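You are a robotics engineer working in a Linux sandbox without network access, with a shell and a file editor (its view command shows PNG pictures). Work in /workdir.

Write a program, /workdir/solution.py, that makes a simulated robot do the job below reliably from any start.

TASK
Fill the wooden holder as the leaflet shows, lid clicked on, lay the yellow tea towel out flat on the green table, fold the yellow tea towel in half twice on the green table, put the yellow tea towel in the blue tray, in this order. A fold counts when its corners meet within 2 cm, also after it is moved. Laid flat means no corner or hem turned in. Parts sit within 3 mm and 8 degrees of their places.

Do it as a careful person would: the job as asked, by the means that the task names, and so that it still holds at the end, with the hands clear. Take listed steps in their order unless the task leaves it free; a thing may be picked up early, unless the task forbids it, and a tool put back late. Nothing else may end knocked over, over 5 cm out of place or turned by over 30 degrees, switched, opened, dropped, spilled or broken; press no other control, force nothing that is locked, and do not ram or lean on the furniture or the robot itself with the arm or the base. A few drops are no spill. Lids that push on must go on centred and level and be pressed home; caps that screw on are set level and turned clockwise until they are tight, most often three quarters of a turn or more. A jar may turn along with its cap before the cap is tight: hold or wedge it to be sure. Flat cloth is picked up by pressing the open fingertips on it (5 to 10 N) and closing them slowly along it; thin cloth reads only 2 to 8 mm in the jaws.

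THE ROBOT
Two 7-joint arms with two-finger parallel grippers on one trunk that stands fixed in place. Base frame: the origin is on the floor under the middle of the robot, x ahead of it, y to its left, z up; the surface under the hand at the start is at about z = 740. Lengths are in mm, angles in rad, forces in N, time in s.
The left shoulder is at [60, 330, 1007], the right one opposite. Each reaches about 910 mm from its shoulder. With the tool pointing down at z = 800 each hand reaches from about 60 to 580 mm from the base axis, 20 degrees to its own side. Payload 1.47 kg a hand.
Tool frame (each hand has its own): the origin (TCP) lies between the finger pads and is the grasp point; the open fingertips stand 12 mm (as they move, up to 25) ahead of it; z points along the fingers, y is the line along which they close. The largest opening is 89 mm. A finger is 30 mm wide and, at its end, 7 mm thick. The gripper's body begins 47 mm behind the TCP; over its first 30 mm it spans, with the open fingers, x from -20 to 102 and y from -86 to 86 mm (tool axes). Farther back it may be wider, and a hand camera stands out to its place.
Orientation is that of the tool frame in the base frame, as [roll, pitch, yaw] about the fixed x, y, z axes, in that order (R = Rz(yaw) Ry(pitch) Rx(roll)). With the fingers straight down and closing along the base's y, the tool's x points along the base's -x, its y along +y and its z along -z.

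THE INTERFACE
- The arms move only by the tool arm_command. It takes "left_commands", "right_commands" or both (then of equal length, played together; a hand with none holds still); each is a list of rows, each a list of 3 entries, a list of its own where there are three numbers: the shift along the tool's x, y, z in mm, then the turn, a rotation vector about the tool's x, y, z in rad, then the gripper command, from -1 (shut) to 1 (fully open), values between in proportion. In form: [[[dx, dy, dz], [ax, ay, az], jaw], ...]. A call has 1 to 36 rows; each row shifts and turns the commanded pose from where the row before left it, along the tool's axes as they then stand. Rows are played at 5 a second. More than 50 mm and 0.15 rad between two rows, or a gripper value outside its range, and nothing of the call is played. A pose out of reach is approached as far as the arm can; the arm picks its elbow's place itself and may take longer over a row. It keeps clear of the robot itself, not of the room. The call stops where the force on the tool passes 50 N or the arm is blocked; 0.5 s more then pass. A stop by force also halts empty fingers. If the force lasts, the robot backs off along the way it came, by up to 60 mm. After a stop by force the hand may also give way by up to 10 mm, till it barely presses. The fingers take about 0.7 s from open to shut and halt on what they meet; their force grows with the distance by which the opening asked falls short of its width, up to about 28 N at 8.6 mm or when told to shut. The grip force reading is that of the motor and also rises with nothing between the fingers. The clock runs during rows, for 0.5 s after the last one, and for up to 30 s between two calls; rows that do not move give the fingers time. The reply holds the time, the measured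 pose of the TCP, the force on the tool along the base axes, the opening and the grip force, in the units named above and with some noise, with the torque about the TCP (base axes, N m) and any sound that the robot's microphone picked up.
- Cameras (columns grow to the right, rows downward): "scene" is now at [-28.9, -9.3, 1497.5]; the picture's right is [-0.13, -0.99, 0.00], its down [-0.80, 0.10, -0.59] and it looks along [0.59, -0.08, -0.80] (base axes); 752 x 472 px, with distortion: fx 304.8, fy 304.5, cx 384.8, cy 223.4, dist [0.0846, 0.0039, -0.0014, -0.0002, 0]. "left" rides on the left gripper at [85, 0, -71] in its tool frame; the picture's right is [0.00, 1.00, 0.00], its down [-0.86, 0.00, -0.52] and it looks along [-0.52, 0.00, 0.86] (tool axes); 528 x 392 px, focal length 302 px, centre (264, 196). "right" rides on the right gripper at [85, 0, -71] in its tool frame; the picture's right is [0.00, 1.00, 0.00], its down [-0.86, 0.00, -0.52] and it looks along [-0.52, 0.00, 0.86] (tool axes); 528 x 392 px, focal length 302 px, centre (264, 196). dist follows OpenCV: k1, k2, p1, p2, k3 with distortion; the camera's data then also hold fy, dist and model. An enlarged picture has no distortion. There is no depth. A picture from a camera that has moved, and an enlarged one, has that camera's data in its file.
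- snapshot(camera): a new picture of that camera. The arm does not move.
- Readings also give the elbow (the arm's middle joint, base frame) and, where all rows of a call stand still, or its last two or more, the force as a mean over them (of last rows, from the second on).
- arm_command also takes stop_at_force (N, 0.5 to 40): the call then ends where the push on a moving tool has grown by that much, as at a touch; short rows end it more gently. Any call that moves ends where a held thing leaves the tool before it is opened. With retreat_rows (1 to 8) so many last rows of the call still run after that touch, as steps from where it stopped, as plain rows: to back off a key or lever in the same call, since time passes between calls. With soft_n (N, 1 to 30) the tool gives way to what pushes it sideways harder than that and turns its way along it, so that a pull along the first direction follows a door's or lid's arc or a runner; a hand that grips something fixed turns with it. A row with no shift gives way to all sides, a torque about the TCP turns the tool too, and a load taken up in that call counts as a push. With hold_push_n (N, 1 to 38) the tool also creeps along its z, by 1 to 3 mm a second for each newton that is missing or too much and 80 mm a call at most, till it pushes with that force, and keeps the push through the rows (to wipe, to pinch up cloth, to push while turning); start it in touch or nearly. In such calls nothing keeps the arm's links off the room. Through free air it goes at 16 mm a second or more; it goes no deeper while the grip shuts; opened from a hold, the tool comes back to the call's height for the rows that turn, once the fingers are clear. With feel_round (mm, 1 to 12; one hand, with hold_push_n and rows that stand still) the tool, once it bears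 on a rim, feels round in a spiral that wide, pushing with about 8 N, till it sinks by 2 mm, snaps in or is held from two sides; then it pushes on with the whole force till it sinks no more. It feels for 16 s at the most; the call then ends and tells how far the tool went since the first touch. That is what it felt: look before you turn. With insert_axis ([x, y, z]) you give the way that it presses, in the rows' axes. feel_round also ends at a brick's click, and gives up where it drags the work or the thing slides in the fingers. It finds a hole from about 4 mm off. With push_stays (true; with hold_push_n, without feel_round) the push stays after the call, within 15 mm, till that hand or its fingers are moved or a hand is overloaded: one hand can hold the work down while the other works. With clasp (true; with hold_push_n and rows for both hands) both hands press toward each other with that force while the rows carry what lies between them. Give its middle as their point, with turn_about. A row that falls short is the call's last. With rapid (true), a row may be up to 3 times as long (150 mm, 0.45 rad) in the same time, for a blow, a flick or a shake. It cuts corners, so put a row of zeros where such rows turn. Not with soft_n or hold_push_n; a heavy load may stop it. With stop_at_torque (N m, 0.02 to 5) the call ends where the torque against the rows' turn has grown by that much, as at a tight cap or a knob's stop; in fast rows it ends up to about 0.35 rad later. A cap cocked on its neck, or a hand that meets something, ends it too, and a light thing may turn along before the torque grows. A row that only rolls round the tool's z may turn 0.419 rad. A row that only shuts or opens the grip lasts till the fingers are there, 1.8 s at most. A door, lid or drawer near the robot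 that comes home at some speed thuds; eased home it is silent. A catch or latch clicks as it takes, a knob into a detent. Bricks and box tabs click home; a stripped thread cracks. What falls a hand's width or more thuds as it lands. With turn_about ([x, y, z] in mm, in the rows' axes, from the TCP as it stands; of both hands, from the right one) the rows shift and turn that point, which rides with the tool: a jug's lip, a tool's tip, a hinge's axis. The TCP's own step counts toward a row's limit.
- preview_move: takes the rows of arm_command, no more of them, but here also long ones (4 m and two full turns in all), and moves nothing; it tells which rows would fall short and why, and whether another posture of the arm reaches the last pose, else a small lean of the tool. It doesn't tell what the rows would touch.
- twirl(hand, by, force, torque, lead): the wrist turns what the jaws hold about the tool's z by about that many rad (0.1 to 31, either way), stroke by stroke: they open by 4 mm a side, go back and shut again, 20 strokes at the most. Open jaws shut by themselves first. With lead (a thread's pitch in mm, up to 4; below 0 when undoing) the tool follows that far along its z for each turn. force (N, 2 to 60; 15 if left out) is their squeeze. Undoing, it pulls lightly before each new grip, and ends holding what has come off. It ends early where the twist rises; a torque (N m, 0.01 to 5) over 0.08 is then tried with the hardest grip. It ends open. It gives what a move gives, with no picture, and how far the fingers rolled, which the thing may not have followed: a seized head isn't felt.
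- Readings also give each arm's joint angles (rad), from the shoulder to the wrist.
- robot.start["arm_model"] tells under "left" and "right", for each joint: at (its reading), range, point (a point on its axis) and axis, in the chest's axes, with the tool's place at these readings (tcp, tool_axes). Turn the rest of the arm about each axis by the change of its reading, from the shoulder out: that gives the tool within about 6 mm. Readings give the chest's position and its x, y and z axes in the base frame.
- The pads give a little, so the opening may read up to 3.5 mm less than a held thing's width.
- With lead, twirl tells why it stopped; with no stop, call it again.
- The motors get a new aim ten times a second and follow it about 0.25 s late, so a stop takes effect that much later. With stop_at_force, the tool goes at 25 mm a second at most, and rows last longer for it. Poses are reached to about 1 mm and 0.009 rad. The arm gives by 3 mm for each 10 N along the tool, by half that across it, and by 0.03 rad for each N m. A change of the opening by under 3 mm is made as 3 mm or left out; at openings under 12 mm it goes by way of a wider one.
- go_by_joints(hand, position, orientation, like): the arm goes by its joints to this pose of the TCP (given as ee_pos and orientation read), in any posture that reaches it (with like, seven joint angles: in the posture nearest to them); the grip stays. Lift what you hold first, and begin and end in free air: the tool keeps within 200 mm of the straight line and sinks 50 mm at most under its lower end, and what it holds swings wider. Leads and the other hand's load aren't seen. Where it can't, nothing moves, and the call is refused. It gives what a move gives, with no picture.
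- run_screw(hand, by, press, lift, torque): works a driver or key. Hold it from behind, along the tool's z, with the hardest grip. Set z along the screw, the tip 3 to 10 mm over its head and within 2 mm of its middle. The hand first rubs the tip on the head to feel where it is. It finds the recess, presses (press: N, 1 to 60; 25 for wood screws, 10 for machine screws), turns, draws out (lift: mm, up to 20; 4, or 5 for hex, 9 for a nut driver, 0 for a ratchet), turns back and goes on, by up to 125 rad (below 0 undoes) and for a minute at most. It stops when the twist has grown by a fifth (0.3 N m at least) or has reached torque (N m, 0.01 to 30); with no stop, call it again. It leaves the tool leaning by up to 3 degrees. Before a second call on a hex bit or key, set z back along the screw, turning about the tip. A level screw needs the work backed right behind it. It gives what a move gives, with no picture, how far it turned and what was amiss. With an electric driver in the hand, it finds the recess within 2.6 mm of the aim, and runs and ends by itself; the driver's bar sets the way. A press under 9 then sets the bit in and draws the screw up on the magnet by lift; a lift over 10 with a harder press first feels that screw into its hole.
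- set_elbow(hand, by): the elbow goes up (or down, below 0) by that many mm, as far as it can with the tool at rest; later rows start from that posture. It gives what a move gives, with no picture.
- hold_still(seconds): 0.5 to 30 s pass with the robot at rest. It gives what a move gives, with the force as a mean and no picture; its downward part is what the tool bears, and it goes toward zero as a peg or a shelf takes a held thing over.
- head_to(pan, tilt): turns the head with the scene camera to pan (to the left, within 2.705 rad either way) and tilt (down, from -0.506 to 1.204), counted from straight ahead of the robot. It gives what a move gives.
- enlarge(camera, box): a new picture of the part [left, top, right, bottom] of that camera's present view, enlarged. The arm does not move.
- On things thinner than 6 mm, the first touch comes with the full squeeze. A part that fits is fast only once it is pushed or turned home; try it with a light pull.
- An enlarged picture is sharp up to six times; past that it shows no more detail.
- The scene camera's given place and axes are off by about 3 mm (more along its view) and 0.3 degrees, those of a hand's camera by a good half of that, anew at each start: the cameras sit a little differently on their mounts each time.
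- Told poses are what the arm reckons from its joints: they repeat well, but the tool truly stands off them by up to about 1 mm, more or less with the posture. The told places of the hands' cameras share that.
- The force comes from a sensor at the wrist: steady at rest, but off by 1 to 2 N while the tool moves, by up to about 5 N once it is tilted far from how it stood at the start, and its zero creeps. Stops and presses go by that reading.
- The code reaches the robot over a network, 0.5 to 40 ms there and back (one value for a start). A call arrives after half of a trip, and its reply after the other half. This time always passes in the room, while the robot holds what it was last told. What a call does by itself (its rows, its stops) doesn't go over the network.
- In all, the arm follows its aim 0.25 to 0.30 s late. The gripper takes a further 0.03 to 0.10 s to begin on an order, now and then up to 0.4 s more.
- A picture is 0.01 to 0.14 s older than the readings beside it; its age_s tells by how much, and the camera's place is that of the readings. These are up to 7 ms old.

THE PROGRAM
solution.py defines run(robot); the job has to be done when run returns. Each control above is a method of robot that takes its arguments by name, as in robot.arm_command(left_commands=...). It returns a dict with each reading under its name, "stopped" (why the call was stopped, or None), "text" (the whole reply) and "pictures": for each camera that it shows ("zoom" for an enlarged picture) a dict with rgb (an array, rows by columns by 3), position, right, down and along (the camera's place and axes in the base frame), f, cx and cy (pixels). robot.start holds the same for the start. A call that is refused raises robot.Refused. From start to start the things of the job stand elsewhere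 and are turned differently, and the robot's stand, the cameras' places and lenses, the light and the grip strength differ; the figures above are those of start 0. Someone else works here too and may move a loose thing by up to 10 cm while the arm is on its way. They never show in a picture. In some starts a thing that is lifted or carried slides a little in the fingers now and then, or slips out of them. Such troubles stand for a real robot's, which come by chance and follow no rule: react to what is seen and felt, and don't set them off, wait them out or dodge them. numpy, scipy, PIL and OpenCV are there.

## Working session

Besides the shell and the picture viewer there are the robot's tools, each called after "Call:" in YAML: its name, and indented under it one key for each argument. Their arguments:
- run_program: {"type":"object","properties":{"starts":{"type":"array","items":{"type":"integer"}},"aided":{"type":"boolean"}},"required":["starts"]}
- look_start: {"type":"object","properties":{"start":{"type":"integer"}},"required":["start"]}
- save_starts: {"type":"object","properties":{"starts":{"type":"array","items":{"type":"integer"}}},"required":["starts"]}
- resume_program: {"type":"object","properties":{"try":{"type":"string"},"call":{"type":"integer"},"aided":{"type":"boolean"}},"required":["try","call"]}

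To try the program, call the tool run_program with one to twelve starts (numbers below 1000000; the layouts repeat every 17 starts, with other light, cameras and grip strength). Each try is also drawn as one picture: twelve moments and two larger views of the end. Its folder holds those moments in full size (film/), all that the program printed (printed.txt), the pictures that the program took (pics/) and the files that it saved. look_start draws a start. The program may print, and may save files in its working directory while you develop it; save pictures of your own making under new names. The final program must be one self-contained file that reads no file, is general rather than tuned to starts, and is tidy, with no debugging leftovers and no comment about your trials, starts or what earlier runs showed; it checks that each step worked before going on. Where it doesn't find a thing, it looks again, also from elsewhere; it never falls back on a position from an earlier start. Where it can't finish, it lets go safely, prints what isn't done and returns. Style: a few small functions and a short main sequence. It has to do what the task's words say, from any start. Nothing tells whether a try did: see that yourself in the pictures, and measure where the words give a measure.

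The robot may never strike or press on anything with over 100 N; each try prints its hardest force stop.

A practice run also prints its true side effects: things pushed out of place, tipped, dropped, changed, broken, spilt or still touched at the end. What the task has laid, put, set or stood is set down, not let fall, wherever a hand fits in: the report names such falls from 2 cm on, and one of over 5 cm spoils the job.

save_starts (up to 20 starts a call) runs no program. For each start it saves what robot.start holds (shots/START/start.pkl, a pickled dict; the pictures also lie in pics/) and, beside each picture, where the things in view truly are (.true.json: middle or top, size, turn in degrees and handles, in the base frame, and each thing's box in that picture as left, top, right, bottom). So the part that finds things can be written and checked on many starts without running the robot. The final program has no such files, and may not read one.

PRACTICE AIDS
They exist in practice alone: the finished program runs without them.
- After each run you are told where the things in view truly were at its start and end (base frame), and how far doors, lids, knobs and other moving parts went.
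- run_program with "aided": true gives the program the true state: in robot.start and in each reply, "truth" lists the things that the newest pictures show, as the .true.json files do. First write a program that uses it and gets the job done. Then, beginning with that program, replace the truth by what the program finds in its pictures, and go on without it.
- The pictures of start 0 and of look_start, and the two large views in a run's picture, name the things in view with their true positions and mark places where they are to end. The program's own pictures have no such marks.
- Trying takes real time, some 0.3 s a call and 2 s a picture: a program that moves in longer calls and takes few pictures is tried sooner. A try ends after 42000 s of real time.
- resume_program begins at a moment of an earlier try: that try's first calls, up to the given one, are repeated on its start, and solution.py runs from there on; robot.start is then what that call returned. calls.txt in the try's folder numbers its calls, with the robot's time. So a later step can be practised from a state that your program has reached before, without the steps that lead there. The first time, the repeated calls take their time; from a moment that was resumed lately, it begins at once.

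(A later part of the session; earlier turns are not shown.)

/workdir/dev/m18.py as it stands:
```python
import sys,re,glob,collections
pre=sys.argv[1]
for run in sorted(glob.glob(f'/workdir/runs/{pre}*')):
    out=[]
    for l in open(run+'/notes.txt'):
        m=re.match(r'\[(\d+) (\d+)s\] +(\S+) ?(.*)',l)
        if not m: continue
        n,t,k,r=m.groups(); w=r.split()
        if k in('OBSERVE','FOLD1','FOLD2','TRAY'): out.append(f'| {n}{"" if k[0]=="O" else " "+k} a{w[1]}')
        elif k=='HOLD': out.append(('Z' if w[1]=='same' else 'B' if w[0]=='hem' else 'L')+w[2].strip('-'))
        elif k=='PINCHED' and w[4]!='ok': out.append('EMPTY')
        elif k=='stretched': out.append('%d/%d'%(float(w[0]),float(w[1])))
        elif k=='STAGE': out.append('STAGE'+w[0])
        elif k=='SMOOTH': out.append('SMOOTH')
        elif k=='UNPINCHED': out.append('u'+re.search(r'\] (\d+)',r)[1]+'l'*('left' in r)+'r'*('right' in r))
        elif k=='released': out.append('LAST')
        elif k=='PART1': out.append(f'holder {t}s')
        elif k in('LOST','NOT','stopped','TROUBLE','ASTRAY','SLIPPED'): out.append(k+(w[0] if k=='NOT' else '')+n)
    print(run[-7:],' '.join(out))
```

Call:
run_program:
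  starts: [176,177,178,179,180,153,183,188,189,190,191,187]
  aided: true

```text
start 176: the program ran to its end; ended at 944 s after 505 calls; force stops 0; side effects: none; picture: runs/090_start176/film.png
truly, at the start (base frame, mm): wooden holder middle [591.0, 251.0, 769.0], turned 79.0 degrees; large pastry ring middle [430.0, 303.0, 748.0], turned -78.0 degrees; medium pastry ring middle [523.0, 474.0, 748.0], turned -172.0 degrees; small pastry ring middle [358.0, 222.0, 748.0], turned -178.0 degrees; tiny pastry ring middle [348.0, 100.0, 748.0], turned 161.0 degrees; round cake stamp middle [417.0, 371.0, 765.0], turned -101.0 degrees; square cake stamp middle [365.0, 152.0, 765.0], turned -107.0 degrees; triangular cake stamp middle [339.0, 298.0, 765.0], turned -110.0 degrees; oblong cake stamp middle [417.0, 153.0, 765.0], turned -70.0 degrees; dye pot middle [321.0, 424.0, 755.0], turned -70.0 degrees; dye pot lid middle [290.0, 217.0, 746.0], turned 85.0 degrees; yellow tea towel middle [443.0, -94.0, 760.0], its own corners [[332.0, -105.0, 741.0], [401.0, -201.0, 741.0], [599.0, -102.0, 741.0], [473.0, 30.0, 741.0]], 29% lying open; green table top [615.0, -50.0, 740.0], turned -90.0 degrees; tray top [600.0, -350.0, 744.0], turned -115.0 degrees; blue tray middle [600.0, -350.0, 752.0], turned -115.0 degrees
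truly, at the end (base frame, mm): wooden holder middle [591.0, 251.0, 769.0], turned 79.0 degrees; large pastry ring middle [576.0, 175.0, 766.0], turned -62.0 degrees; medium pastry ring middle [576.0, 175.0, 776.0], turned 153.0 degrees; small pastry ring middle [576.0, 174.0, 786.0], turned -175.0 degrees; tiny pastry ring middle [576.0, 174.0, 796.0], turned -138.0 degrees; round cake stamp middle [611.0, 228.0, 775.0], turned -118.0 degrees; square cake stamp middle [563.0, 237.0, 775.0], turned -101.0 degrees; triangular cake stamp middle [625.0, 276.0, 775.0], turned -161.0 degrees; oblong cake stamp middle [573.0, 290.0, 775.0], turned -101.0 degrees; dye pot middle [606.0, 336.0, 765.0], turned -101.0 degrees; dye pot lid middle [606.0, 336.0, 781.0], turned 100.0 degrees; yellow tea towel middle [583.0, -382.0, 748.0], its own corners [[504.0, -275.0, 751.0], [499.0, -278.0, 747.0], [503.0, -279.0, 745.0], [501.0, -282.0, 758.0]], 26% lying open; green table top [615.0, -50.0, 740.0], turned -90.0 degrees; tray top [575.0, -384.0, 744.0], turned -110.0 degrees; blue tray middle [575.0, -384.0, 752.0], turned -110.0 degrees
The holder is filled, and the towel lies folded in the tray.

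start 177: the program ran to its end; ended at 1603 s after 804 calls; force stops 0; side effects: none; picture: runs/090_start177/film.png
truly, at the start (base frame, mm): wooden holder middle [655.0, 288.0, 769.0], turned -87.0 degrees; large pastry ring middle [518.0, 339.0, 748.0], turned -12.0 degrees; medium pastry ring middle [620.0, 485.0, 748.0], turned -125.0 degrees; small pastry ring middle [537.0, 260.0, 748.0], turned 1.0 degrees; tiny pastry ring middle [466.0, 82.0, 748.0], turned -48.0 degrees; round cake stamp middle [461.0, 535.0, 765.0], turned 40.0 degrees; square cake stamp middle [398.0, 301.0, 765.0], turned 178.0 degrees; triangular cake stamp middle [429.0, 451.0, 765.0], turned 13.0 degrees; oblong cake stamp middle [399.0, 365.0, 765.0], turned 41.0 degrees; dye pot middle [366.0, 153.0, 755.0], turned 34.0 degrees; dye pot lid middle [506.0, 171.0, 746.0], turned -120.0 degrees; yellow tea towel middle [587.0, -55.0, 759.0], its own corners [[485.0, -65.0, 741.0], [556.0, -154.0, 770.0], [728.0, -47.0, 741.0], [652.0, 78.0, 741.0]], 26% lying open; green table top [665.0, 0.0, 740.0], turned -90.0 degrees; tray top [534.0, -362.0, 744.0], turned -99.0 degrees; blue tray middle [534.0, -362.0, 752.0], turned -99.0 degrees
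truly, at the end (base frame, mm): wooden holder middle [655.0, 289.0, 769.0], turned -87.0 degrees; large pastry ring middle [650.0, 368.0, 766.0], turned -9.0 degrees; medium pastry ring middle [650.0, 367.0, 776.0], turned -137.0 degrees; small pastry ring middle [650.0, 367.0, 786.0], turned 13.0 degrees; tiny pastry ring middle [650.0, 367.0, 796.0], turned -12.0 degrees; round cake stamp middle [628.0, 306.0, 775.0], turned 14.0 degrees; square cake stamp middle [678.0, 309.0, 775.0], turned -176.0 degrees; triangular cake stamp middle [633.0, 255.0, 775.0], turned -87.0 degrees; oblong cake stamp middle [682.0, 257.0, 775.0], turned 93.0 degrees; dye pot middle [659.0, 203.0, 765.0], turned 66.0 degrees; dye pot lid middle [659.0, 203.0, 781.0], turned -98.0 degrees; yellow tea towel middle [464.0, -134.0, 746.0], its own corners [[422.0, 125.0, 741.0], [686.0, 4.0, 741.0], [421.0, -236.0, 745.0], [280.0, -256.0, 670.0]], 82% lying open; green table top [665.0, 0.0, 740.0], turned -90.0 degrees; tray top [534.0, -362.0, 744.0], turned -99.0 degrees; blue tray middle [534.0, -362.0, 752.0], turned -99.0 degrees
Stopped, as the towel does not lie flat. Not done: lay the towel out flat, fold it once, fold it again, put it in the tray

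start 178: the program ran to its end; ended at 1127 s after 609 calls; force stops 0; side effects: none; picture: runs/090_start178/film.png
truly, at the start (base frame, mm): wooden holder middle [565.0, 370.0, 769.0], turned -90.0 degrees; large pastry ring middle [379.0, 271.0, 748.0], turned 50.0 degrees; medium pastry ring middle [356.0, 401.0, 748.0], turned -91.0 degrees; small pastry ring middle [365.0, 555.0, 748.0], turned -169.0 degrees; tiny pastry ring middle [476.0, 177.0, 748.0], turned 175.0 degrees; round cake stamp middle [469.0, 481.0, 765.0], turned 125.0 degrees; square cake stamp middle [653.0, 383.0, 765.0], turned 33.0 degrees; triangular cake stamp middle [411.0, 473.0, 765.0], turned 47.0 degrees; oblong cake stamp middle [473.0, 260.0, 765.0], turned 93.0 degrees; dye pot middle [347.0, 135.0, 755.0], turned 138.0 degrees; dye pot lid middle [292.0, 378.0, 746.0], turned -77.0 degrees; yellow tea towel middle [497.0, 26.0, 760.0], its own corners [[402.0, -21.0, 741.0], [492.0, -75.0, 741.0], [636.0, 61.0, 741.0], [470.0, 130.0, 741.0]], 26% lying open; green table top [615.0, 0.0, 740.0], turned -90.0 degrees; tray top [496.0, -304.0, 744.0], turned -82.0 degrees; blue tray middle [496.0, -304.0, 752.0], turned -82.0 degrees
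truly, at the end (base frame, mm): wooden holder middle [564.0, 370.0, 769.0], turned -90.0 degrees; large pastry ring middle [563.0, 449.0, 766.0], turned 71.0 degrees; medium pastry ring middle [563.0, 449.0, 776.0], turned -92.0 degrees; small pastry ring middle [563.0, 449.0, 786.0], turned 168.0 degrees; tiny pastry ring middle [563.0, 449.0, 796.0], turned -133.0 degrees; round cake stamp middle [540.0, 388.0, 775.0], turned 103.0 degrees; square cake stamp middle [589.0, 389.0, 775.0], turned 1.0 degrees; triangular cake stamp middle [535.0, 340.0, 775.0], turned 30.0 degrees; oblong cake stamp middle [589.0, 337.0, 775.0], turned 91.0 degrees; dye pot middle [564.0, 284.0, 765.0], turned 171.0 degrees; dye pot lid middle [564.0, 284.0, 781.0], turned -89.0 degrees; yellow tea towel middle [503.0, -299.0, 748.0], its own corners [[386.0, -245.0, 745.0], [381.0, -254.0, 750.0], [381.0, -242.0, 747.0], [381.0, -247.0, 746.0]], 26% lying open; green table top [615.0, 0.0, 740.0], turned -90.0 degrees; tray top [496.0, -307.0, 744.0], turned -83.0 degrees; blue tray middle [496.0, -307.0, 752.0], turned -83.0 degrees
The holder is filled, and the towel lies folded in the tray.

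start 179: the program ran to its end; ended at 1107 s after 581 calls; force stops 0; side effects: none; picture: runs/090_start179/film.png
truly, at the start (base frame, mm): wooden holder middle [761.0, 284.0, 769.0], turned -91.0 degrees; large pastry ring middle [627.0, 208.0, 748.0], turned -57.0 degrees; medium pastry ring middle [519.0, 405.0, 748.0], turned 91.0 degrees; small pastry ring middle [566.0, 86.0, 748.0], turned 103.0 degrees; tiny pastry ring middle [548.0, 252.0, 748.0], turned 161.0 degrees; round cake stamp middle [507.0, 479.0, 765.0], turned -123.0 degrees; square cake stamp middle [448.0, 356.0, 765.0], turned 57.0 degrees; triangular cake stamp middle [667.0, 336.0, 765.0], turned -136.0 degrees; oblong cake stamp middle [586.0, 393.0, 765.0], turned 99.0 degrees; dye pot middle [662.0, 474.0, 755.0], turned -25.0 degrees; dye pot lid middle [487.0, 265.0, 746.0], turned -109.0 degrees; yellow tea towel middle [717.0, -80.0, 760.0], its own corners [[635.0, -123.0, 741.0], [722.0, -200.0, 752.0], [864.0, -25.0, 741.0], [720.0, 72.0, 741.0]], 28% lying open; green table top [765.0, -50.0, 740.0], turned -90.0 degrees; tray top [605.0, -466.0, 744.0], turned -91.0 degrees
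truly, at the end (base frame, mm): wooden holder middle [761.0, 284.0, 769.0], turned -91.0 degrees; large pastry ring middle [762.0, 362.0, 766.0], turned 0.0 degrees; medium pastry ring middle [762.0, 363.0, 776.0], turned 83.0 degrees; small pastry ring middle [762.0, 362.0, 786.0], turned -111.0 degrees; tiny pastry ring middle [763.0, 362.0, 796.0], turned 172.0 degrees; round cake stamp middle [736.0, 304.0, 775.0], turned -143.0 degrees; square cake stamp middle [786.0, 302.0, 775.0], turned 89.0 degrees; triangular cake stamp middle [738.0, 251.0, 775.0], turned -91.0 degrees; oblong cake stamp middle [785.0, 250.0, 775.0], turned 89.0 degrees; dye pot middle [758.0, 198.0, 765.0], turned -38.0 degrees; dye pot lid middle [758.0, 198.0, 781.0], turned -102.0 degrees; yellow tea towel middle [599.0, -461.0, 749.0], its own corners [[487.0, -390.0, 750.0], [490.0, -383.0, 751.0], [491.0, -385.0, 753.0], [490.0, -393.0, 745.0]], 26% lying open; green table top [765.0, -50.0, 740.0], turned -90.0 degrees; tray top [605.0, -466.0, 744.0], turned -91.0 degrees; blue tray middle [605.0, -466.0, 752.0], turned -91.0 degrees
The holder is filled, and the towel lies folded in the tray.

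start 180: the program ran to its end; ended at 691 s after 407 calls; force stops 0; side effects: none; picture: runs/090_start180/film.png
truly, at the start (base frame, mm): wooden holder middle [767.0, 304.0, 769.0], turned -89.0 degrees; large pastry ring middle [685.0, 87.0, 748.0], turned -65.0 degrees; medium pastry ring middle [553.0, 75.0, 748.0], turned 56.0 degrees; small pastry ring middle [632.0, 283.0, 748.0], turned -10.0 degrees; tiny pastry ring middle [460.0, 15.0, 748.0], turned -58.0 degrees; round cake stamp middle [613.0, 360.0, 765.0], turned -69.0 degrees; square cake stamp middle [530.0, 313.0, 765.0], turned 70.0 degrees; triangular cake stamp middle [457.0, 381.0, 765.0], turned 121.0 degrees; oblong cake stamp middle [526.0, 242.0, 765.0], turned -163.0 degrees; dye pot middle [459.0, 300.0, 755.0], turned -99.0 degrees; dye pot lid middle [606.0, 428.0, 746.0], turned 74.0 degrees; yellow tea towel middle [652.0, -125.0, 760.0], its own corners [[578.0, -207.0, 741.0], [672.0, -239.0, 741.0], [771.0, -30.0, 741.0], [622.0, 39.0, 741.0]], 30% lying open; green table top [765.0, -100.0, 740.0], turned -90.0 degrees; tray top [668.0, -534.0, 744.0], turned -95.0 degrees
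truly, at the end (base frame, mm): wooden holder middle [767.0, 304.0, 769.0], turned -89.0 degrees; large pastry ring middle [764.0, 382.0, 766.0], turned -5.0 degrees; medium pastry ring middle [765.0, 382.0, 776.0], turned 87.0 degrees; small pastry ring middle [765.0, 381.0, 786.0], turned -1.0 degrees; tiny pastry ring middle [764.0, 381.0, 796.0], turned -16.0 degrees; round cake stamp middle [741.0, 321.0, 775.0], turned -71.0 degrees; square cake stamp middle [791.0, 322.0, 775.0], turned 91.0 degrees; triangular cake stamp middle [739.0, 265.0, 775.0], turned 151.0 degrees; oblong cake stamp middle [793.0, 271.0, 775.0], turned -89.0 degrees; dye pot middle [768.0, 216.0, 765.0], turned -95.0 degrees; dye pot lid middle [768.0, 216.0, 781.0], turned 64.0 degrees; yellow tea towel middle [674.0, -531.0, 748.0], its own corners [[571.0, -456.0, 745.0], [571.0, -454.0, 759.0], [569.0, -447.0, 748.0], [567.0, -453.0, 747.0]], 26% lying open; green table top [765.0, -100.0, 740.0], turned -90.0 degrees; tray top [668.0, -534.0, 744.0], turned -95.0 degrees
The holder is filled, and the towel lies folded in the tray.

start 153: the program ran to its end; ended at 917 s after 476 calls; force stops 0; side effects: none; picture: runs/090_start153/film.png
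truly, at the start (base frame, mm): wooden holder middle [677.0, 350.0, 769.0], turned 92.0 degrees; large pastry ring middle [560.0, 301.0, 748.0], turned 103.0 degrees; medium pastry ring middle [438.0, 254.0, 748.0], turned -90.0 degrees; small pastry ring middle [553.0, 500.0, 748.0], turned -46.0 degrees; tiny pastry ring middle [488.0, 334.0, 748.0], turned 146.0 degrees; round cake stamp middle [470.0, 419.0, 765.0], turned -35.0 degrees; square cake stamp middle [625.0, 127.0, 765.0], turned 79.0 degrees; triangular cake stamp middle [478.0, 477.0, 765.0], turned 80.0 degrees; oblong cake stamp middle [435.0, 347.0, 765.0], turned 64.0 degrees; dye pot middle [578.0, 381.0, 755.0], turned -71.0 degrees; dye pot lid middle [553.0, 166.0, 746.0], turned 74.0 degrees; yellow tea towel middle [661.0, -109.0, 762.0], its own corners [[556.0, -128.0, 741.0], [653.0, -205.0, 741.0], [801.0, -85.0, 741.0], [674.0, 2.0, 766.0]], 20% lying open; green table top [715.0, -50.0, 740.0], turned -90.0 degrees; tray top [600.0, -458.0, 744.0], turned -82.0 degrees
truly, at the end (base frame, mm): wooden holder middle [677.0, 350.0, 769.0], turned 91.0 degrees; large pastry ring middle [678.0, 273.0, 766.0], turned 107.0 degrees; medium pastry ring middle [678.0, 273.0, 776.0], turned -84.0 degrees; small pastry ring middle [679.0, 273.0, 786.0], turned -70.0 degrees; tiny pastry ring middle [678.0, 273.0, 796.0], turned 141.0 degrees; round cake stamp middle [702.0, 333.0, 775.0], turned -46.0 degrees; square cake stamp middle [652.0, 332.0, 775.0], turned 91.0 degrees; triangular cake stamp middle [698.0, 385.0, 775.0], turned 91.0 degrees; oblong cake stamp middle [650.0, 384.0, 775.0], turned 91.0 degrees; dye pot middle [675.0, 438.0, 765.0], turned -75.0 degrees; dye pot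 lid middle [675.0, 438.0, 781.0], turned 94.0 degrees; yellow tea towel middle [611.0, -456.0, 749.0], its own corners [[491.0, -396.0, 747.0], [492.0, -395.0, 748.0], [494.0, -396.0, 750.0], [494.0, -402.0, 745.0]], 26% lying open; green table top [715.0, -50.0, 740.0], turned -90.0 degrees; tray top [600.0, -458.0, 744.0], turned -82.0 degrees; blue tray middle [600.0, -458.0, 752.0], turned -82.0 degrees
The holder is filled, and the towel lies folded in the tray.

start 183: the program ran to its end; ended at 1738 s after 945 calls; force stops 0; side effects: none; picture: runs/090_start183/film.png
truly, at the start (base frame, mm): wooden holder middle [575.0, 172.0, 769.0], turned -92.0 degrees; large pastry ring middle [336.0, 275.0, 748.0], turned 72.0 degrees; medium pastry ring middle [525.0, 387.0, 748.0], turned -121.0 degrees; small pastry ring middle [417.0, 167.0, 748.0], turned -6.0 degrees; tiny pastry ring middle [307.0, 21.0, 748.0], turned -160.0 degrees; round cake stamp middle [404.0, 232.0, 765.0], turned 107.0 degrees; square cake stamp middle [472.0, 242.0, 765.0], turned 146.0 degrees; triangular cake stamp middle [478.0, 134.0, 765.0], turned 110.0 degrees; oblong cake stamp middle [453.0, 80.0, 765.0], turned -33.0 degrees; dye pot middle [354.0, 393.0, 755.0], turned -160.0 degrees; dye pot lid middle [445.0, 350.0, 746.0], turned 121.0 degrees; yellow tea towel middle [535.0, -128.0, 759.0], its own corners [[452.0, -205.0, 741.0], [564.0, -243.0, 741.0], [671.0, -49.0, 743.0], [504.0, 4.0, 741.0]], 30% lying open; green table top [615.0, -100.0, 740.0], turned -90.0 degrees; tray top [546.0, -438.0, 744.0], turned -91.0 degrees; holder leaflet middle [789.0, 198.0, 873.0], turned -76.0 degrees; blue tray middle [546.0, -438.0, 752.0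], turned -91.0 degrees
truly, at the end (base frame, mm): wooden holder middle [575.0, 172.0, 769.0], turned -92.0 degrees; large pastry ring middle [576.0, 251.0, 766.0], turned 73.0 degrees; medium pastry ring middle [577.0, 251.0, 776.0], turned -136.0 degrees; small pastry ring middle [577.0, 250.0, 786.0], turned 22.0 degrees; tiny pastry ring middle [576.0, 250.0, 796.0], turned -117.0 degrees; round cake stamp middle [550.0, 191.0, 775.0], turned 122.0 degrees; square cake stamp middle [600.0, 189.0, 775.0], turned 178.0 degrees; triangular cake stamp middle [545.0, 136.0, 775.0], turned 148.0 degrees; oblong cake stamp middle [599.0, 138.0, 775.0], turned -92.0 degrees; dye pot middle [573.0, 85.0, 765.0], turned -173.0 degrees; dye pot lid middle [573.0, 85.0, 781.0], turned 117.0 degrees; yellow tea towel middle [548.0, -122.0, 744.0], its own corners [[787.0, -43.0, 741.0], [756.0, -279.0, 741.0], [308.0, -244.0, 746.0], [342.0, -32.0, 741.0]], 79% lying open; green table top [615.0, -100.0, 740.0], turned -90.0 degrees; tray top [548.0, -477.0, 744.0], turned -90.0 degrees; blue tray middle [548.0, -477.0, 752.0], turned -90.0 degrees
Stopped, as the towel does not lie flat. Not done: lay the towel out flat, fold it once, fold it again, put it in the tray

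start 188: the program ran to its end; ended at 821 s after 464 calls; force stops 0; side effects: none; picture: runs/090_start188/film.png
truly, at the start (base frame, mm): wooden holder middle [656.0, 262.0, 769.0], turned -85.0 degrees; large pastry ring middle [509.0, 341.0, 748.0], turned -175.0 degrees; medium pastry ring middle [394.0, 537.0, 748.0], turned 17.0 degrees; small pastry ring middle [486.0, 130.0, 748.0], turned 95.0 degrees; tiny pastry ring middle [547.0, 470.0, 748.0], turned 55.0 degrees; round cake stamp middle [461.0, 425.0, 765.0], turned 66.0 degrees; square cake stamp middle [559.0, 185.0, 765.0], turned 27.0 degrees; triangular cake stamp middle [427.0, 334.0, 765.0], turned -67.0 degrees; oblong cake stamp middle [418.0, 231.0, 765.0], turned 119.0 degrees; dye pot middle [356.0, 446.0, 755.0], turned 173.0 degrees; dye pot lid middle [505.0, 551.0, 746.0], turned 38.0 degrees; yellow tea towel middle [574.0, -36.0, 758.0], its own corners [[475.0, -41.0, 741.0], [525.0, -146.0, 755.0], [757.0, 0.0, 741.0], [674.0, 132.0, 743.0]], 32% lying open; green table top [665.0, 0.0, 740.0], turned -90.0 degrees; tray top [617.0, -296.0, 744.0], turned -106.0 degrees; blue tray middle [617.0, -296.0, 752.0], turned -106.0 degrees
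truly, at the end (base frame, mm): wooden holder middle [656.0, 262.0, 769.0], turned -85.0 degrees; large pastry ring middle [648.0, 341.0, 766.0], turned -176.0 degrees; medium pastry ring middle [648.0, 340.0, 776.0], turned -12.0 degrees; small pastry ring middle [648.0, 339.0, 786.0], turned 120.0 degrees; tiny pastry ring middle [649.0, 340.0, 796.0], turned -7.0 degrees; round cake stamp middle [629.0, 277.0, 775.0], turned 58.0 degrees; square cake stamp middle [679.0, 283.0, 775.0], turned 5.0 degrees; triangular cake stamp middle [637.0, 226.0, 775.0], turned -85.0 degrees; oblong cake stamp middle [684.0, 230.0, 775.0], turned 95.0 degrees; dye pot middle [664.0, 176.0, 765.0], turned 153.0 degrees; dye pot lid middle [664.0, 176.0, 781.0], turned 17.0 degrees; yellow tea towel middle [489.0, -321.0, 748.0], its own corners [[375.0, -256.0, 745.0], [377.0, -256.0, 750.0], [377.0, -246.0, 745.0], [373.0, -257.0, 746.0]], 26% lying open; green table top [665.0, 0.0, 740.0], turned -90.0 degrees; tray top [501.0, -328.0, 744.0], turned -89.0 degrees; blue tray middle [501.0, -328.0, 752.0], turned -89.0 degrees
The holder is filled, and the towel lies folded in the tray.

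start 189: the program ran to its end; ended at 678 s after 396 calls; force stops 0; side effects: none; picture: runs/090_start189/film.png
truly, at the start (base frame, mm): wooden holder middle [687.0, 314.0, 769.0], turned -99.0 degrees; large pastry ring middle [475.0, 295.0, 748.0], turned 10.0 degrees; medium pastry ring middle [542.0, 523.0, 748.0], turned 18.0 degrees; small pastry ring middle [546.0, 115.0, 748.0], turned -160.0 degrees; tiny pastry ring middle [547.0, 214.0, 748.0], turned 79.0 degrees; round cake stamp middle [638.0, 472.0, 765.0], turned 109.0 degrees; square cake stamp middle [575.0, 409.0, 765.0], turned -58.0 degrees; triangular cake stamp middle [462.0, 562.0, 765.0], turned -26.0 degrees; oblong cake stamp middle [518.0, 374.0, 765.0], turned -89.0 degrees; dye pot middle [405.0, 73.0, 755.0], turned 179.0 degrees; dye pot lid middle [450.0, 388.0, 746.0], turned -165.0 degrees; yellow tea towel middle [530.0, -25.0, 760.0], its own corners [[450.0, -92.0, 741.0], [601.0, -119.0, 745.0], [663.0, 38.0, 741.0], [505.0, 100.0, 741.0]], 25% lying open; green table top [715.0, 0.0, 740.0], turned -90.0 degrees; tray top [595.0, -363.0, 744.0], turned -114.0 degrees
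truly, at the end (base frame, mm): wooden holder middle [686.0, 314.0, 769.0], turned -99.0 degrees; large pastry ring middle [698.0, 391.0, 766.0], turned 19.0 degrees; medium pastry ring middle [699.0, 391.0, 776.0], turned 1.0 degrees; small pastry ring middle [699.0, 391.0, 786.0], turned -56.0 degrees; tiny pastry ring middle [698.0, 391.0, 796.0], turned 98.0 degrees; round cake stamp middle [664.0, 336.0, 775.0], turned 80.0 degrees; square cake stamp middle [713.0, 328.0, 775.0], turned -99.0 degrees; triangular cake stamp middle [659.0, 285.0, 775.0], turned -99.0 degrees; oblong cake stamp middle [706.0, 276.0, 775.0], turned -99.0 degrees; dye pot middle [672.0, 228.0, 765.0], turned -155.0 degrees; dye pot lid middle [672.0, 228.0, 781.0], turned 178.0 degrees; yellow tea towel middle [599.0, -364.0, 748.0], its own corners [[525.0, -259.0, 745.0], [525.0, -254.0, 750.0], [526.0, -249.0, 748.0], [522.0, -257.0, 747.0]], 26% lying open; green table top [715.0, 0.0, 740.0], turned -90.0 degrees; tray top [595.0, -363.0, 744.0], turned -114.0 degrees
The holder is filled, and the towel lies folded in the tray.

start 190: the program ran to its end; ended at 1310 s after 660 calls; force stops 0; side effects: none; picture: runs/090_start190/film.png
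truly, at the start (base frame, mm): wooden holder middle [616.0, 383.0, 769.0], turned -88.0 degrees; large pastry ring middle [535.0, 178.0, 748.0], turned 67.0 degrees; medium pastry ring middle [455.0, 448.0, 748.0], turned 98.0 degrees; small pastry ring middle [446.0, 347.0, 748.0], turned -110.0 degrees; tiny pastry ring middle [418.0, 45.0, 748.0], turned -39.0 degrees; round cake stamp middle [367.0, 176.0, 765.0], turned 137.0 degrees; square cake stamp middle [359.0, 238.0, 765.0], turned -94.0 degrees; triangular cake stamp middle [361.0, 501.0, 765.0], turned 8.0 degrees; oblong cake stamp middle [356.0, 353.0, 765.0], turned 80.0 degrees; dye pot middle [342.0, 431.0, 755.0], turned -58.0 degrees; dye pot lid middle [288.0, 270.0, 746.0], turned -104.0 degrees; yellow tea towel middle [490.0, -31.0, 759.0], its own corners [[401.0, -83.0, 741.0], [493.0, -152.0, 749.0], [631.0, 34.0, 741.0], [475.0, 99.0, 741.0]], 27% lying open; green table top [615.0, -50.0, 740.0], turned -90.0 degrees; tray top [488.0, -502.0, 744.0], turned -84.0 degrees
truly, at the end (base frame, mm): wooden holder middle [616.0, 383.0, 769.0], turned -87.0 degrees; large pastry ring middle [612.0, 462.0, 766.0], turned 98.0 degrees; medium pastry ring middle [611.0, 462.0, 776.0], turned 95.0 degrees; small pastry ring middle [613.0, 461.0, 786.0], turned -110.0 degrees; tiny pastry ring middle [612.0, 462.0, 796.0], turned 15.0 degrees; round cake stamp middle [589.0, 400.0, 775.0], turned 167.0 degrees; square cake stamp middle [640.0, 402.0, 775.0], turned -87.0 degrees; triangular cake stamp middle [588.0, 352.0, 775.0], turned 33.0 degrees; oblong cake stamp middle [642.0, 351.0, 775.0], turned 92.0 degrees; dye pot middle [619.0, 297.0, 765.0], turned -75.0 degrees; dye pot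 lid middle [619.0, 297.0, 781.0], turned -87.0 degrees; yellow tea towel middle [498.0, -497.0, 748.0], its own corners [[380.0, -433.0, 747.0], [381.0, -435.0, 749.0], [380.0, -439.0, 756.0], [387.0, -435.0, 745.0]], 26% lying open; green table top [615.0, -50.0, 740.0], turned -90.0 degrees; tray top [488.0, -502.0, 744.0], turned -84.0 degrees; blue tray middle [488.0, -502.0, 752.0], turned -84.0 degrees
The holder is filled, and the towel lies folded in the tray.

start 191: the program ran to its end; ended at 971 s after 515 calls; force stops 0; side effects: none; picture: runs/090_start191/film.png
truly, at the start (base frame, mm): wooden holder middle [765.0, 327.0, 769.0], turned -93.0 degrees; large pastry ring middle [594.0, 322.0, 748.0], turned -74.0 degrees; medium pastry ring middle [524.0, 179.0, 748.0], turned -94.0 degrees; small pastry ring middle [561.0, 510.0, 748.0], turned 23.0 degrees; tiny pastry ring middle [485.0, 248.0, 748.0], turned 26.0 degrees; round cake stamp middle [583.0, 433.0, 765.0], turned 172.0 degrees; square cake stamp middle [667.0, 309.0, 765.0], turned -38.0 degrees; triangular cake stamp middle [490.0, 520.0, 765.0], turned 100.0 degrees; oblong cake stamp middle [728.0, 510.0, 765.0], turned -168.0 degrees; dye pot middle [591.0, 163.0, 755.0], turned 86.0 degrees; dye pot lid middle [473.0, 441.0, 746.0], turned 11.0 degrees; yellow tea towel middle [622.0, -20.0, 759.0], its own corners [[523.0, -49.0, 741.0], [606.0, -118.0, 741.0], [767.0, 27.0, 741.0], [594.0, 87.0, 741.0]], 26% lying open; green table top [765.0, 0.0, 740.0], turned -90.0 degrees; tray top [620.0, -292.0, 744.0], turned -108.0 degrees
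truly, at the end (base frame, mm): wooden holder middle [764.0, 328.0, 769.0], turned -92.0 degrees; large pastry ring middle [766.0, 406.0, 766.0], turned -68.0 degrees; medium pastry ring middle [767.0, 406.0, 776.0], turned -75.0 degrees; small pastry ring middle [766.0, 406.0, 786.0], turned 10.0 degrees; tiny pastry ring middle [766.0, 406.0, 796.0], turned 42.0 degrees; round cake stamp middle [740.0, 347.0, 775.0], turned 159.0 degrees; square cake stamp middle [790.0, 345.0, 775.0], turned -3.0 degrees; triangular cake stamp middle [733.0, 299.0, 775.0], turned 28.0 degrees; oblong cake stamp middle [788.0, 293.0, 775.0], turned 88.0 degrees; dye pot middle [760.0, 241.0, 765.0], turned 102.0 degrees; dye pot lid middle [760.0, 241.0, 781.0], turned -7.0 degrees; yellow tea towel middle [603.0, -331.0, 749.0], its own corners [[511.0, -243.0, 745.0], [508.0, -240.0, 754.0], [511.0, -233.0, 749.0], [508.0, -242.0, 747.0]], 26% lying open; green table top [765.0, 0.0, 740.0], turned -90.0 degrees; tray top [599.0, -330.0, 744.0], turned -102.0 degrees
The holder is filled, and the towel lies folded in the tray.

start 187: the program ran to its end; ended at 752 s after 437 calls; force stops 0; side effects: none; picture: runs/090_start187/film.png
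truly, at the start (base frame, mm): wooden holder middle [677.0, 350.0, 769.0], turned 92.0 degrees; large pastry ring middle [560.0, 301.0, 748.0], turned 103.0 degrees; medium pastry ring middle [438.0, 254.0, 748.0], turned -90.0 degrees; small pastry ring middle [553.0, 500.0, 748.0], turned -46.0 degrees; tiny pastry ring middle [488.0, 334.0, 748.0], turned 146.0 degrees; round cake stamp middle [470.0, 419.0, 765.0], turned -35.0 degrees; square cake stamp middle [625.0, 127.0, 765.0], turned 79.0 degrees; triangular cake stamp middle [478.0, 477.0, 765.0], turned 80.0 degrees; oblong cake stamp middle [435.0, 347.0, 765.0], turned 64.0 degrees; dye pot middle [578.0, 381.0, 755.0], turned -71.0 degrees; dye pot lid middle [553.0, 166.0, 746.0], turned 74.0 degrees; yellow tea towel middle [661.0, -109.0, 762.0], its own corners [[556.0, -128.0, 741.0], [653.0, -205.0, 741.0], [801.0, -85.0, 741.0], [674.0, 2.0, 766.0]], 20% lying open; green table top [715.0, -50.0, 740.0], turned -90.0 degrees; tray top [600.0, -458.0, 744.0], turned -81.0 degrees
truly, at the end (base frame, mm): wooden holder middle [677.0, 351.0, 769.0], turned 91.0 degrees; large pastry ring middle [679.0, 273.0, 766.0], turned 101.0 degrees; medium pastry ring middle [679.0, 273.0, 776.0], turned -84.0 degrees; small pastry ring middle [679.0, 273.0, 786.0], turned -70.0 degrees; tiny pastry ring middle [678.0, 272.0, 796.0], turned 140.0 degrees; round cake stamp middle [702.0, 333.0, 775.0], turned -55.0 degrees; square cake stamp middle [652.0, 332.0, 775.0], turned 92.0 degrees; triangular cake stamp middle [699.0, 385.0, 775.0], turned 90.0 degrees; oblong cake stamp middle [650.0, 383.0, 775.0], turned 91.0 degrees; dye pot middle [675.0, 437.0, 765.0], turned -75.0 degrees; dye pot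 lid middle [675.0, 437.0, 781.0], turned 94.0 degrees; yellow tea towel middle [606.0, -455.0, 748.0], its own corners [[486.0, -398.0, 750.0], [487.0, -403.0, 745.0], [485.0, -400.0, 747.0], [485.0, -395.0, 748.0]], 26% lying open; green table top [715.0, -50.0, 740.0], turned -90.0 degrees; tray top [600.0, -458.0, 744.0], turned -81.0 degrees; blue tray middle [600.0, -458.0, 752.0], turned -81.0 degrees
The holder is filled, and the towel lies folded in the tray.
```

```bash
cd /workdir/dev && python3 m18.py 090; wc -l *.py | tail -80 | grep -E "base|fit|parts|holder|cloth.py|towel.py|dbg|main"
```

```text
tart153 holder 250s | 205 a32 L 318/140 | 231 a65 Bl 216/315 | 251 a107 Zlr 219/430 u45r ASTRAY270 | 275 a125 Zl 266/265 u45lr | 298 a116 Zlr 220/395 u45r | 322 a145 Bl 225/455 | 341 a137 Blr 262/420 LAST | 362 a112 | 376 a147 STAGE1 | 403 FOLD1 a76 STAGE2 | 437 FOLD2 a37 STAGE3 | 473 TRAY a39
tart176 holder 250s | 207 a41 L 277/150 | 231 a61 | 238 a63 L 422/230 | 262 a110 Bl 261/295 | 280 a105 Zlr 221/385 u45lr | 303 a126 Zl 264/265 u45l | 327 a106 Zlr 230/430 u45lr | 350 a142 Blr 264/415 | 370 a135 Blr 258/420 LAST | 391 a116 | 405 a147 STAGE1 | 432 FOLD1 a73 STAGE2 | 466 FOLD2 a37 STAGE3 | 502 TRAY a37
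tart177 SLIPPED240 holder 383s | 327 a40 L 309/325 | 352 a100 Bl 255/270 | 370 a104 Zlr 215/455 u45lr ASTRAY387 | 393 a116 Zl 261/290 u45l | 417 a112 Zl 241/410 u45lr | 440 a132 Blr 256/435 | 460 a135 Blr 257/430 LAST | 481 a109 | 495 a145 STAGE1 | 522 FOLD1 a73 STAGE2 | 566 FOLD2 a36 | 568 a36 Blr 170/210 | 588 a44 L 213/195 | 613 a34 L 350/190 | 636 a68 Br 163/420 | 656 a107 Bl 256/330 | 675 a108 Zlr LOST684 | 695 a59 Bl 208/455 | 715 a114 Zl 261/270 u45l | 739 a105 Bl 236/300 | 757 a102 Zlr 204/440 u45lr | 780 a114 Zl 264/275 u45l | 804 a118 TROUBLE804
tart178 holder 282s | 252 a38 L 283/215 | 278 a63 Bl 218/295 | 296 a104 Zlr 219/410 u45lr | 319 a118 Zl 259/250 u45l | 343 a116 Zl 260/310 u45l | 367 a109 Bl 205/350 | 385 a88 Zl 240/450 u45l | 409 a114 Zl 258/245 u45l | 433 a108 Zl 225/405 u45lr | 456 a134 Blr 260/420 | 475 a131 Blr 257/425 LAST | 496 a114 | 510 a145 STAGE1 | 537 FOLD1 a74 STAGE2 | 571 FOLD2 a37 STAGE3 ASTRAY600 | 606 TRAY a38
tart179 SLIPPED61 ASTRAY224 holder 283s | 234 a43 L EMPTY | 255 a46 L EMPTY | 266 a48 L 224/140 | 291 a61 Bl LOST300 ASTRAY302 | 310 a41 L 295/190 | 335 a68 Bl 168/285 | 355 a100 Zl 204/455 u45r | 380 a114 Zl 279/270 u45lr | 403 a113 Zl 222/390 u45r | 428 a137 Blr 258/425 | 447 a133 Blr 259/420 LAST | 468 a110 | 482 a146 STAGE1 | 509 FOLD1 a75 STAGE2 | 543 FOLD2 a37 STAGE3 | 578 TRAY a39
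tart180 holder 286s | 227 a44 L 442/260 | 252 a90 Bl 194/405 | 272 a132 Blr 263/420 LAST | 293 a110 | 307 a146 STAGE1 | 334 FOLD1 a73 STAGE2 | 368 FOLD2 a37 STAGE3 | 404 TRAY a38
tart183 SLIPPED266 SLIPPED376 holder 508s | 459 a44 L EMPTY | 480 a51 L 280/255 | 504 a87 Br 165/315 | 524 a85 Zr 242/440 u45lr | 547 a131 Blr 261/415 | 565 a134 Blr 258/435 LAST | 586 a113 | 600 a146 STAGE1 | 627 FOLD1 a74 STAGE2 | 661 FOLD2 a38 | 663 a38 Blr 168/195 | 683 a46 | 690 a46 Zlr 166/320 u45lr | 713 a53 L 404/135 | 736 a59 Bl 259/210 | 756 a66 Bl 162/270 ASTRAY768 LOST768 | 778 a52 L 406/220 | 801 a79 L 525/185 | 824 a75 Br EMPTY | 840 a74 L 227/390 | 864 a95 Br 253/285 | 884 a106 Br 201/290 | 904 a99 Zlr 226/465 u45lr | 927 a108 Br 201/395 | 945 a115 TROUBLE945
tart187 holder 236s | 205 a32 L 310/160 | 231 a66 Bl 225/310 | 251 a108 Zlr 222/415 u45lr ASTRAY268 | 274 a123 Blr 257/405 | 293 a134 Blr 261/415 LAST | 314 a113 | 328 a149 STAGE1 | 355 FOLD1 a75 STAGE2 | 389 FOLD2 a37 STAGE3 | 434 TRAY a40
tart188 holder 262s | 222 a46 L NOTDOWN225 | 229 a46 | 236 a49 L 269/250 | 259 a75 | 266 a75 L 266/225 | 289 a73 Zl 256/425 u45lr | 312 a130 Blr 258/415 | 332 a133 Blr 259/435 LAST | 353 a110 | 367 a145 STAGE1 | 392 FOLD1 a73 STAGE2 | 426 FOLD2 a37 STAGE3 | 461 TRAY a38
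tart189 holder 256s | 208 a37 L 386/220 | 232 a88 Bl 183/465 | 252 a135 Blr 259/415 LAST | 273 a110 | 287 a147 STAGE1 | 314 FOLD1 a74 STAGE2 | 348 FOLD2 a36 STAGE3 | 393 TRAY a38
tart190 holder 263s | 215 a42 L 303/190 | 241 a66 L EMPTY | 262 a64 L 297/235 | 287 a76 Bl 206/270 | 307 a98 Zl 201/435 u34r | 332 a117 Zl 261/280 u34lr | 355 a110 Bl 222/330 | 375 a94 Zlr 218/405 u34r | 399 a120 Zl 261/260 u34lr | 422 a118 Zl 244/430 u34r | 446 a143 Zl 262/255 u34lr | 469 a124 Zlr 229/425 u34r | 493 a142 | 507 a141 Blr 260/410 | 525 a135 Blr 258/420 LAST | 546 a116 | 560 a145 STAGE1 | 587 FOLD1 a74 STAGE2 | 621 FOLD2 a37 STAGE3 | 657 TRAY a39
tart191 SLIPPED41 ASTRAY202 holder 256s | 212 a37 L 316/185 | 236 a70 | 243 a72 Br 159/435 | 263 a104 Bl 264/285 | 282 a109 Zlr 223/390 u45lr | 305 a111 Zl 229/345 u45l | 329 a97 Zl 222/425 u45lr | 352 a128 Blr 258/415 | 372 a137 Blr 263/425 LAST | 393 a111 | 407 a147 STAGE1 | 434 FOLD1 a74 STAGE2 | 468 FOLD2 a36 STAGE3 | 512 TRAY a38
    28 main.py
   273 parts.py
   260 parts0.py
   700 towel.py
```

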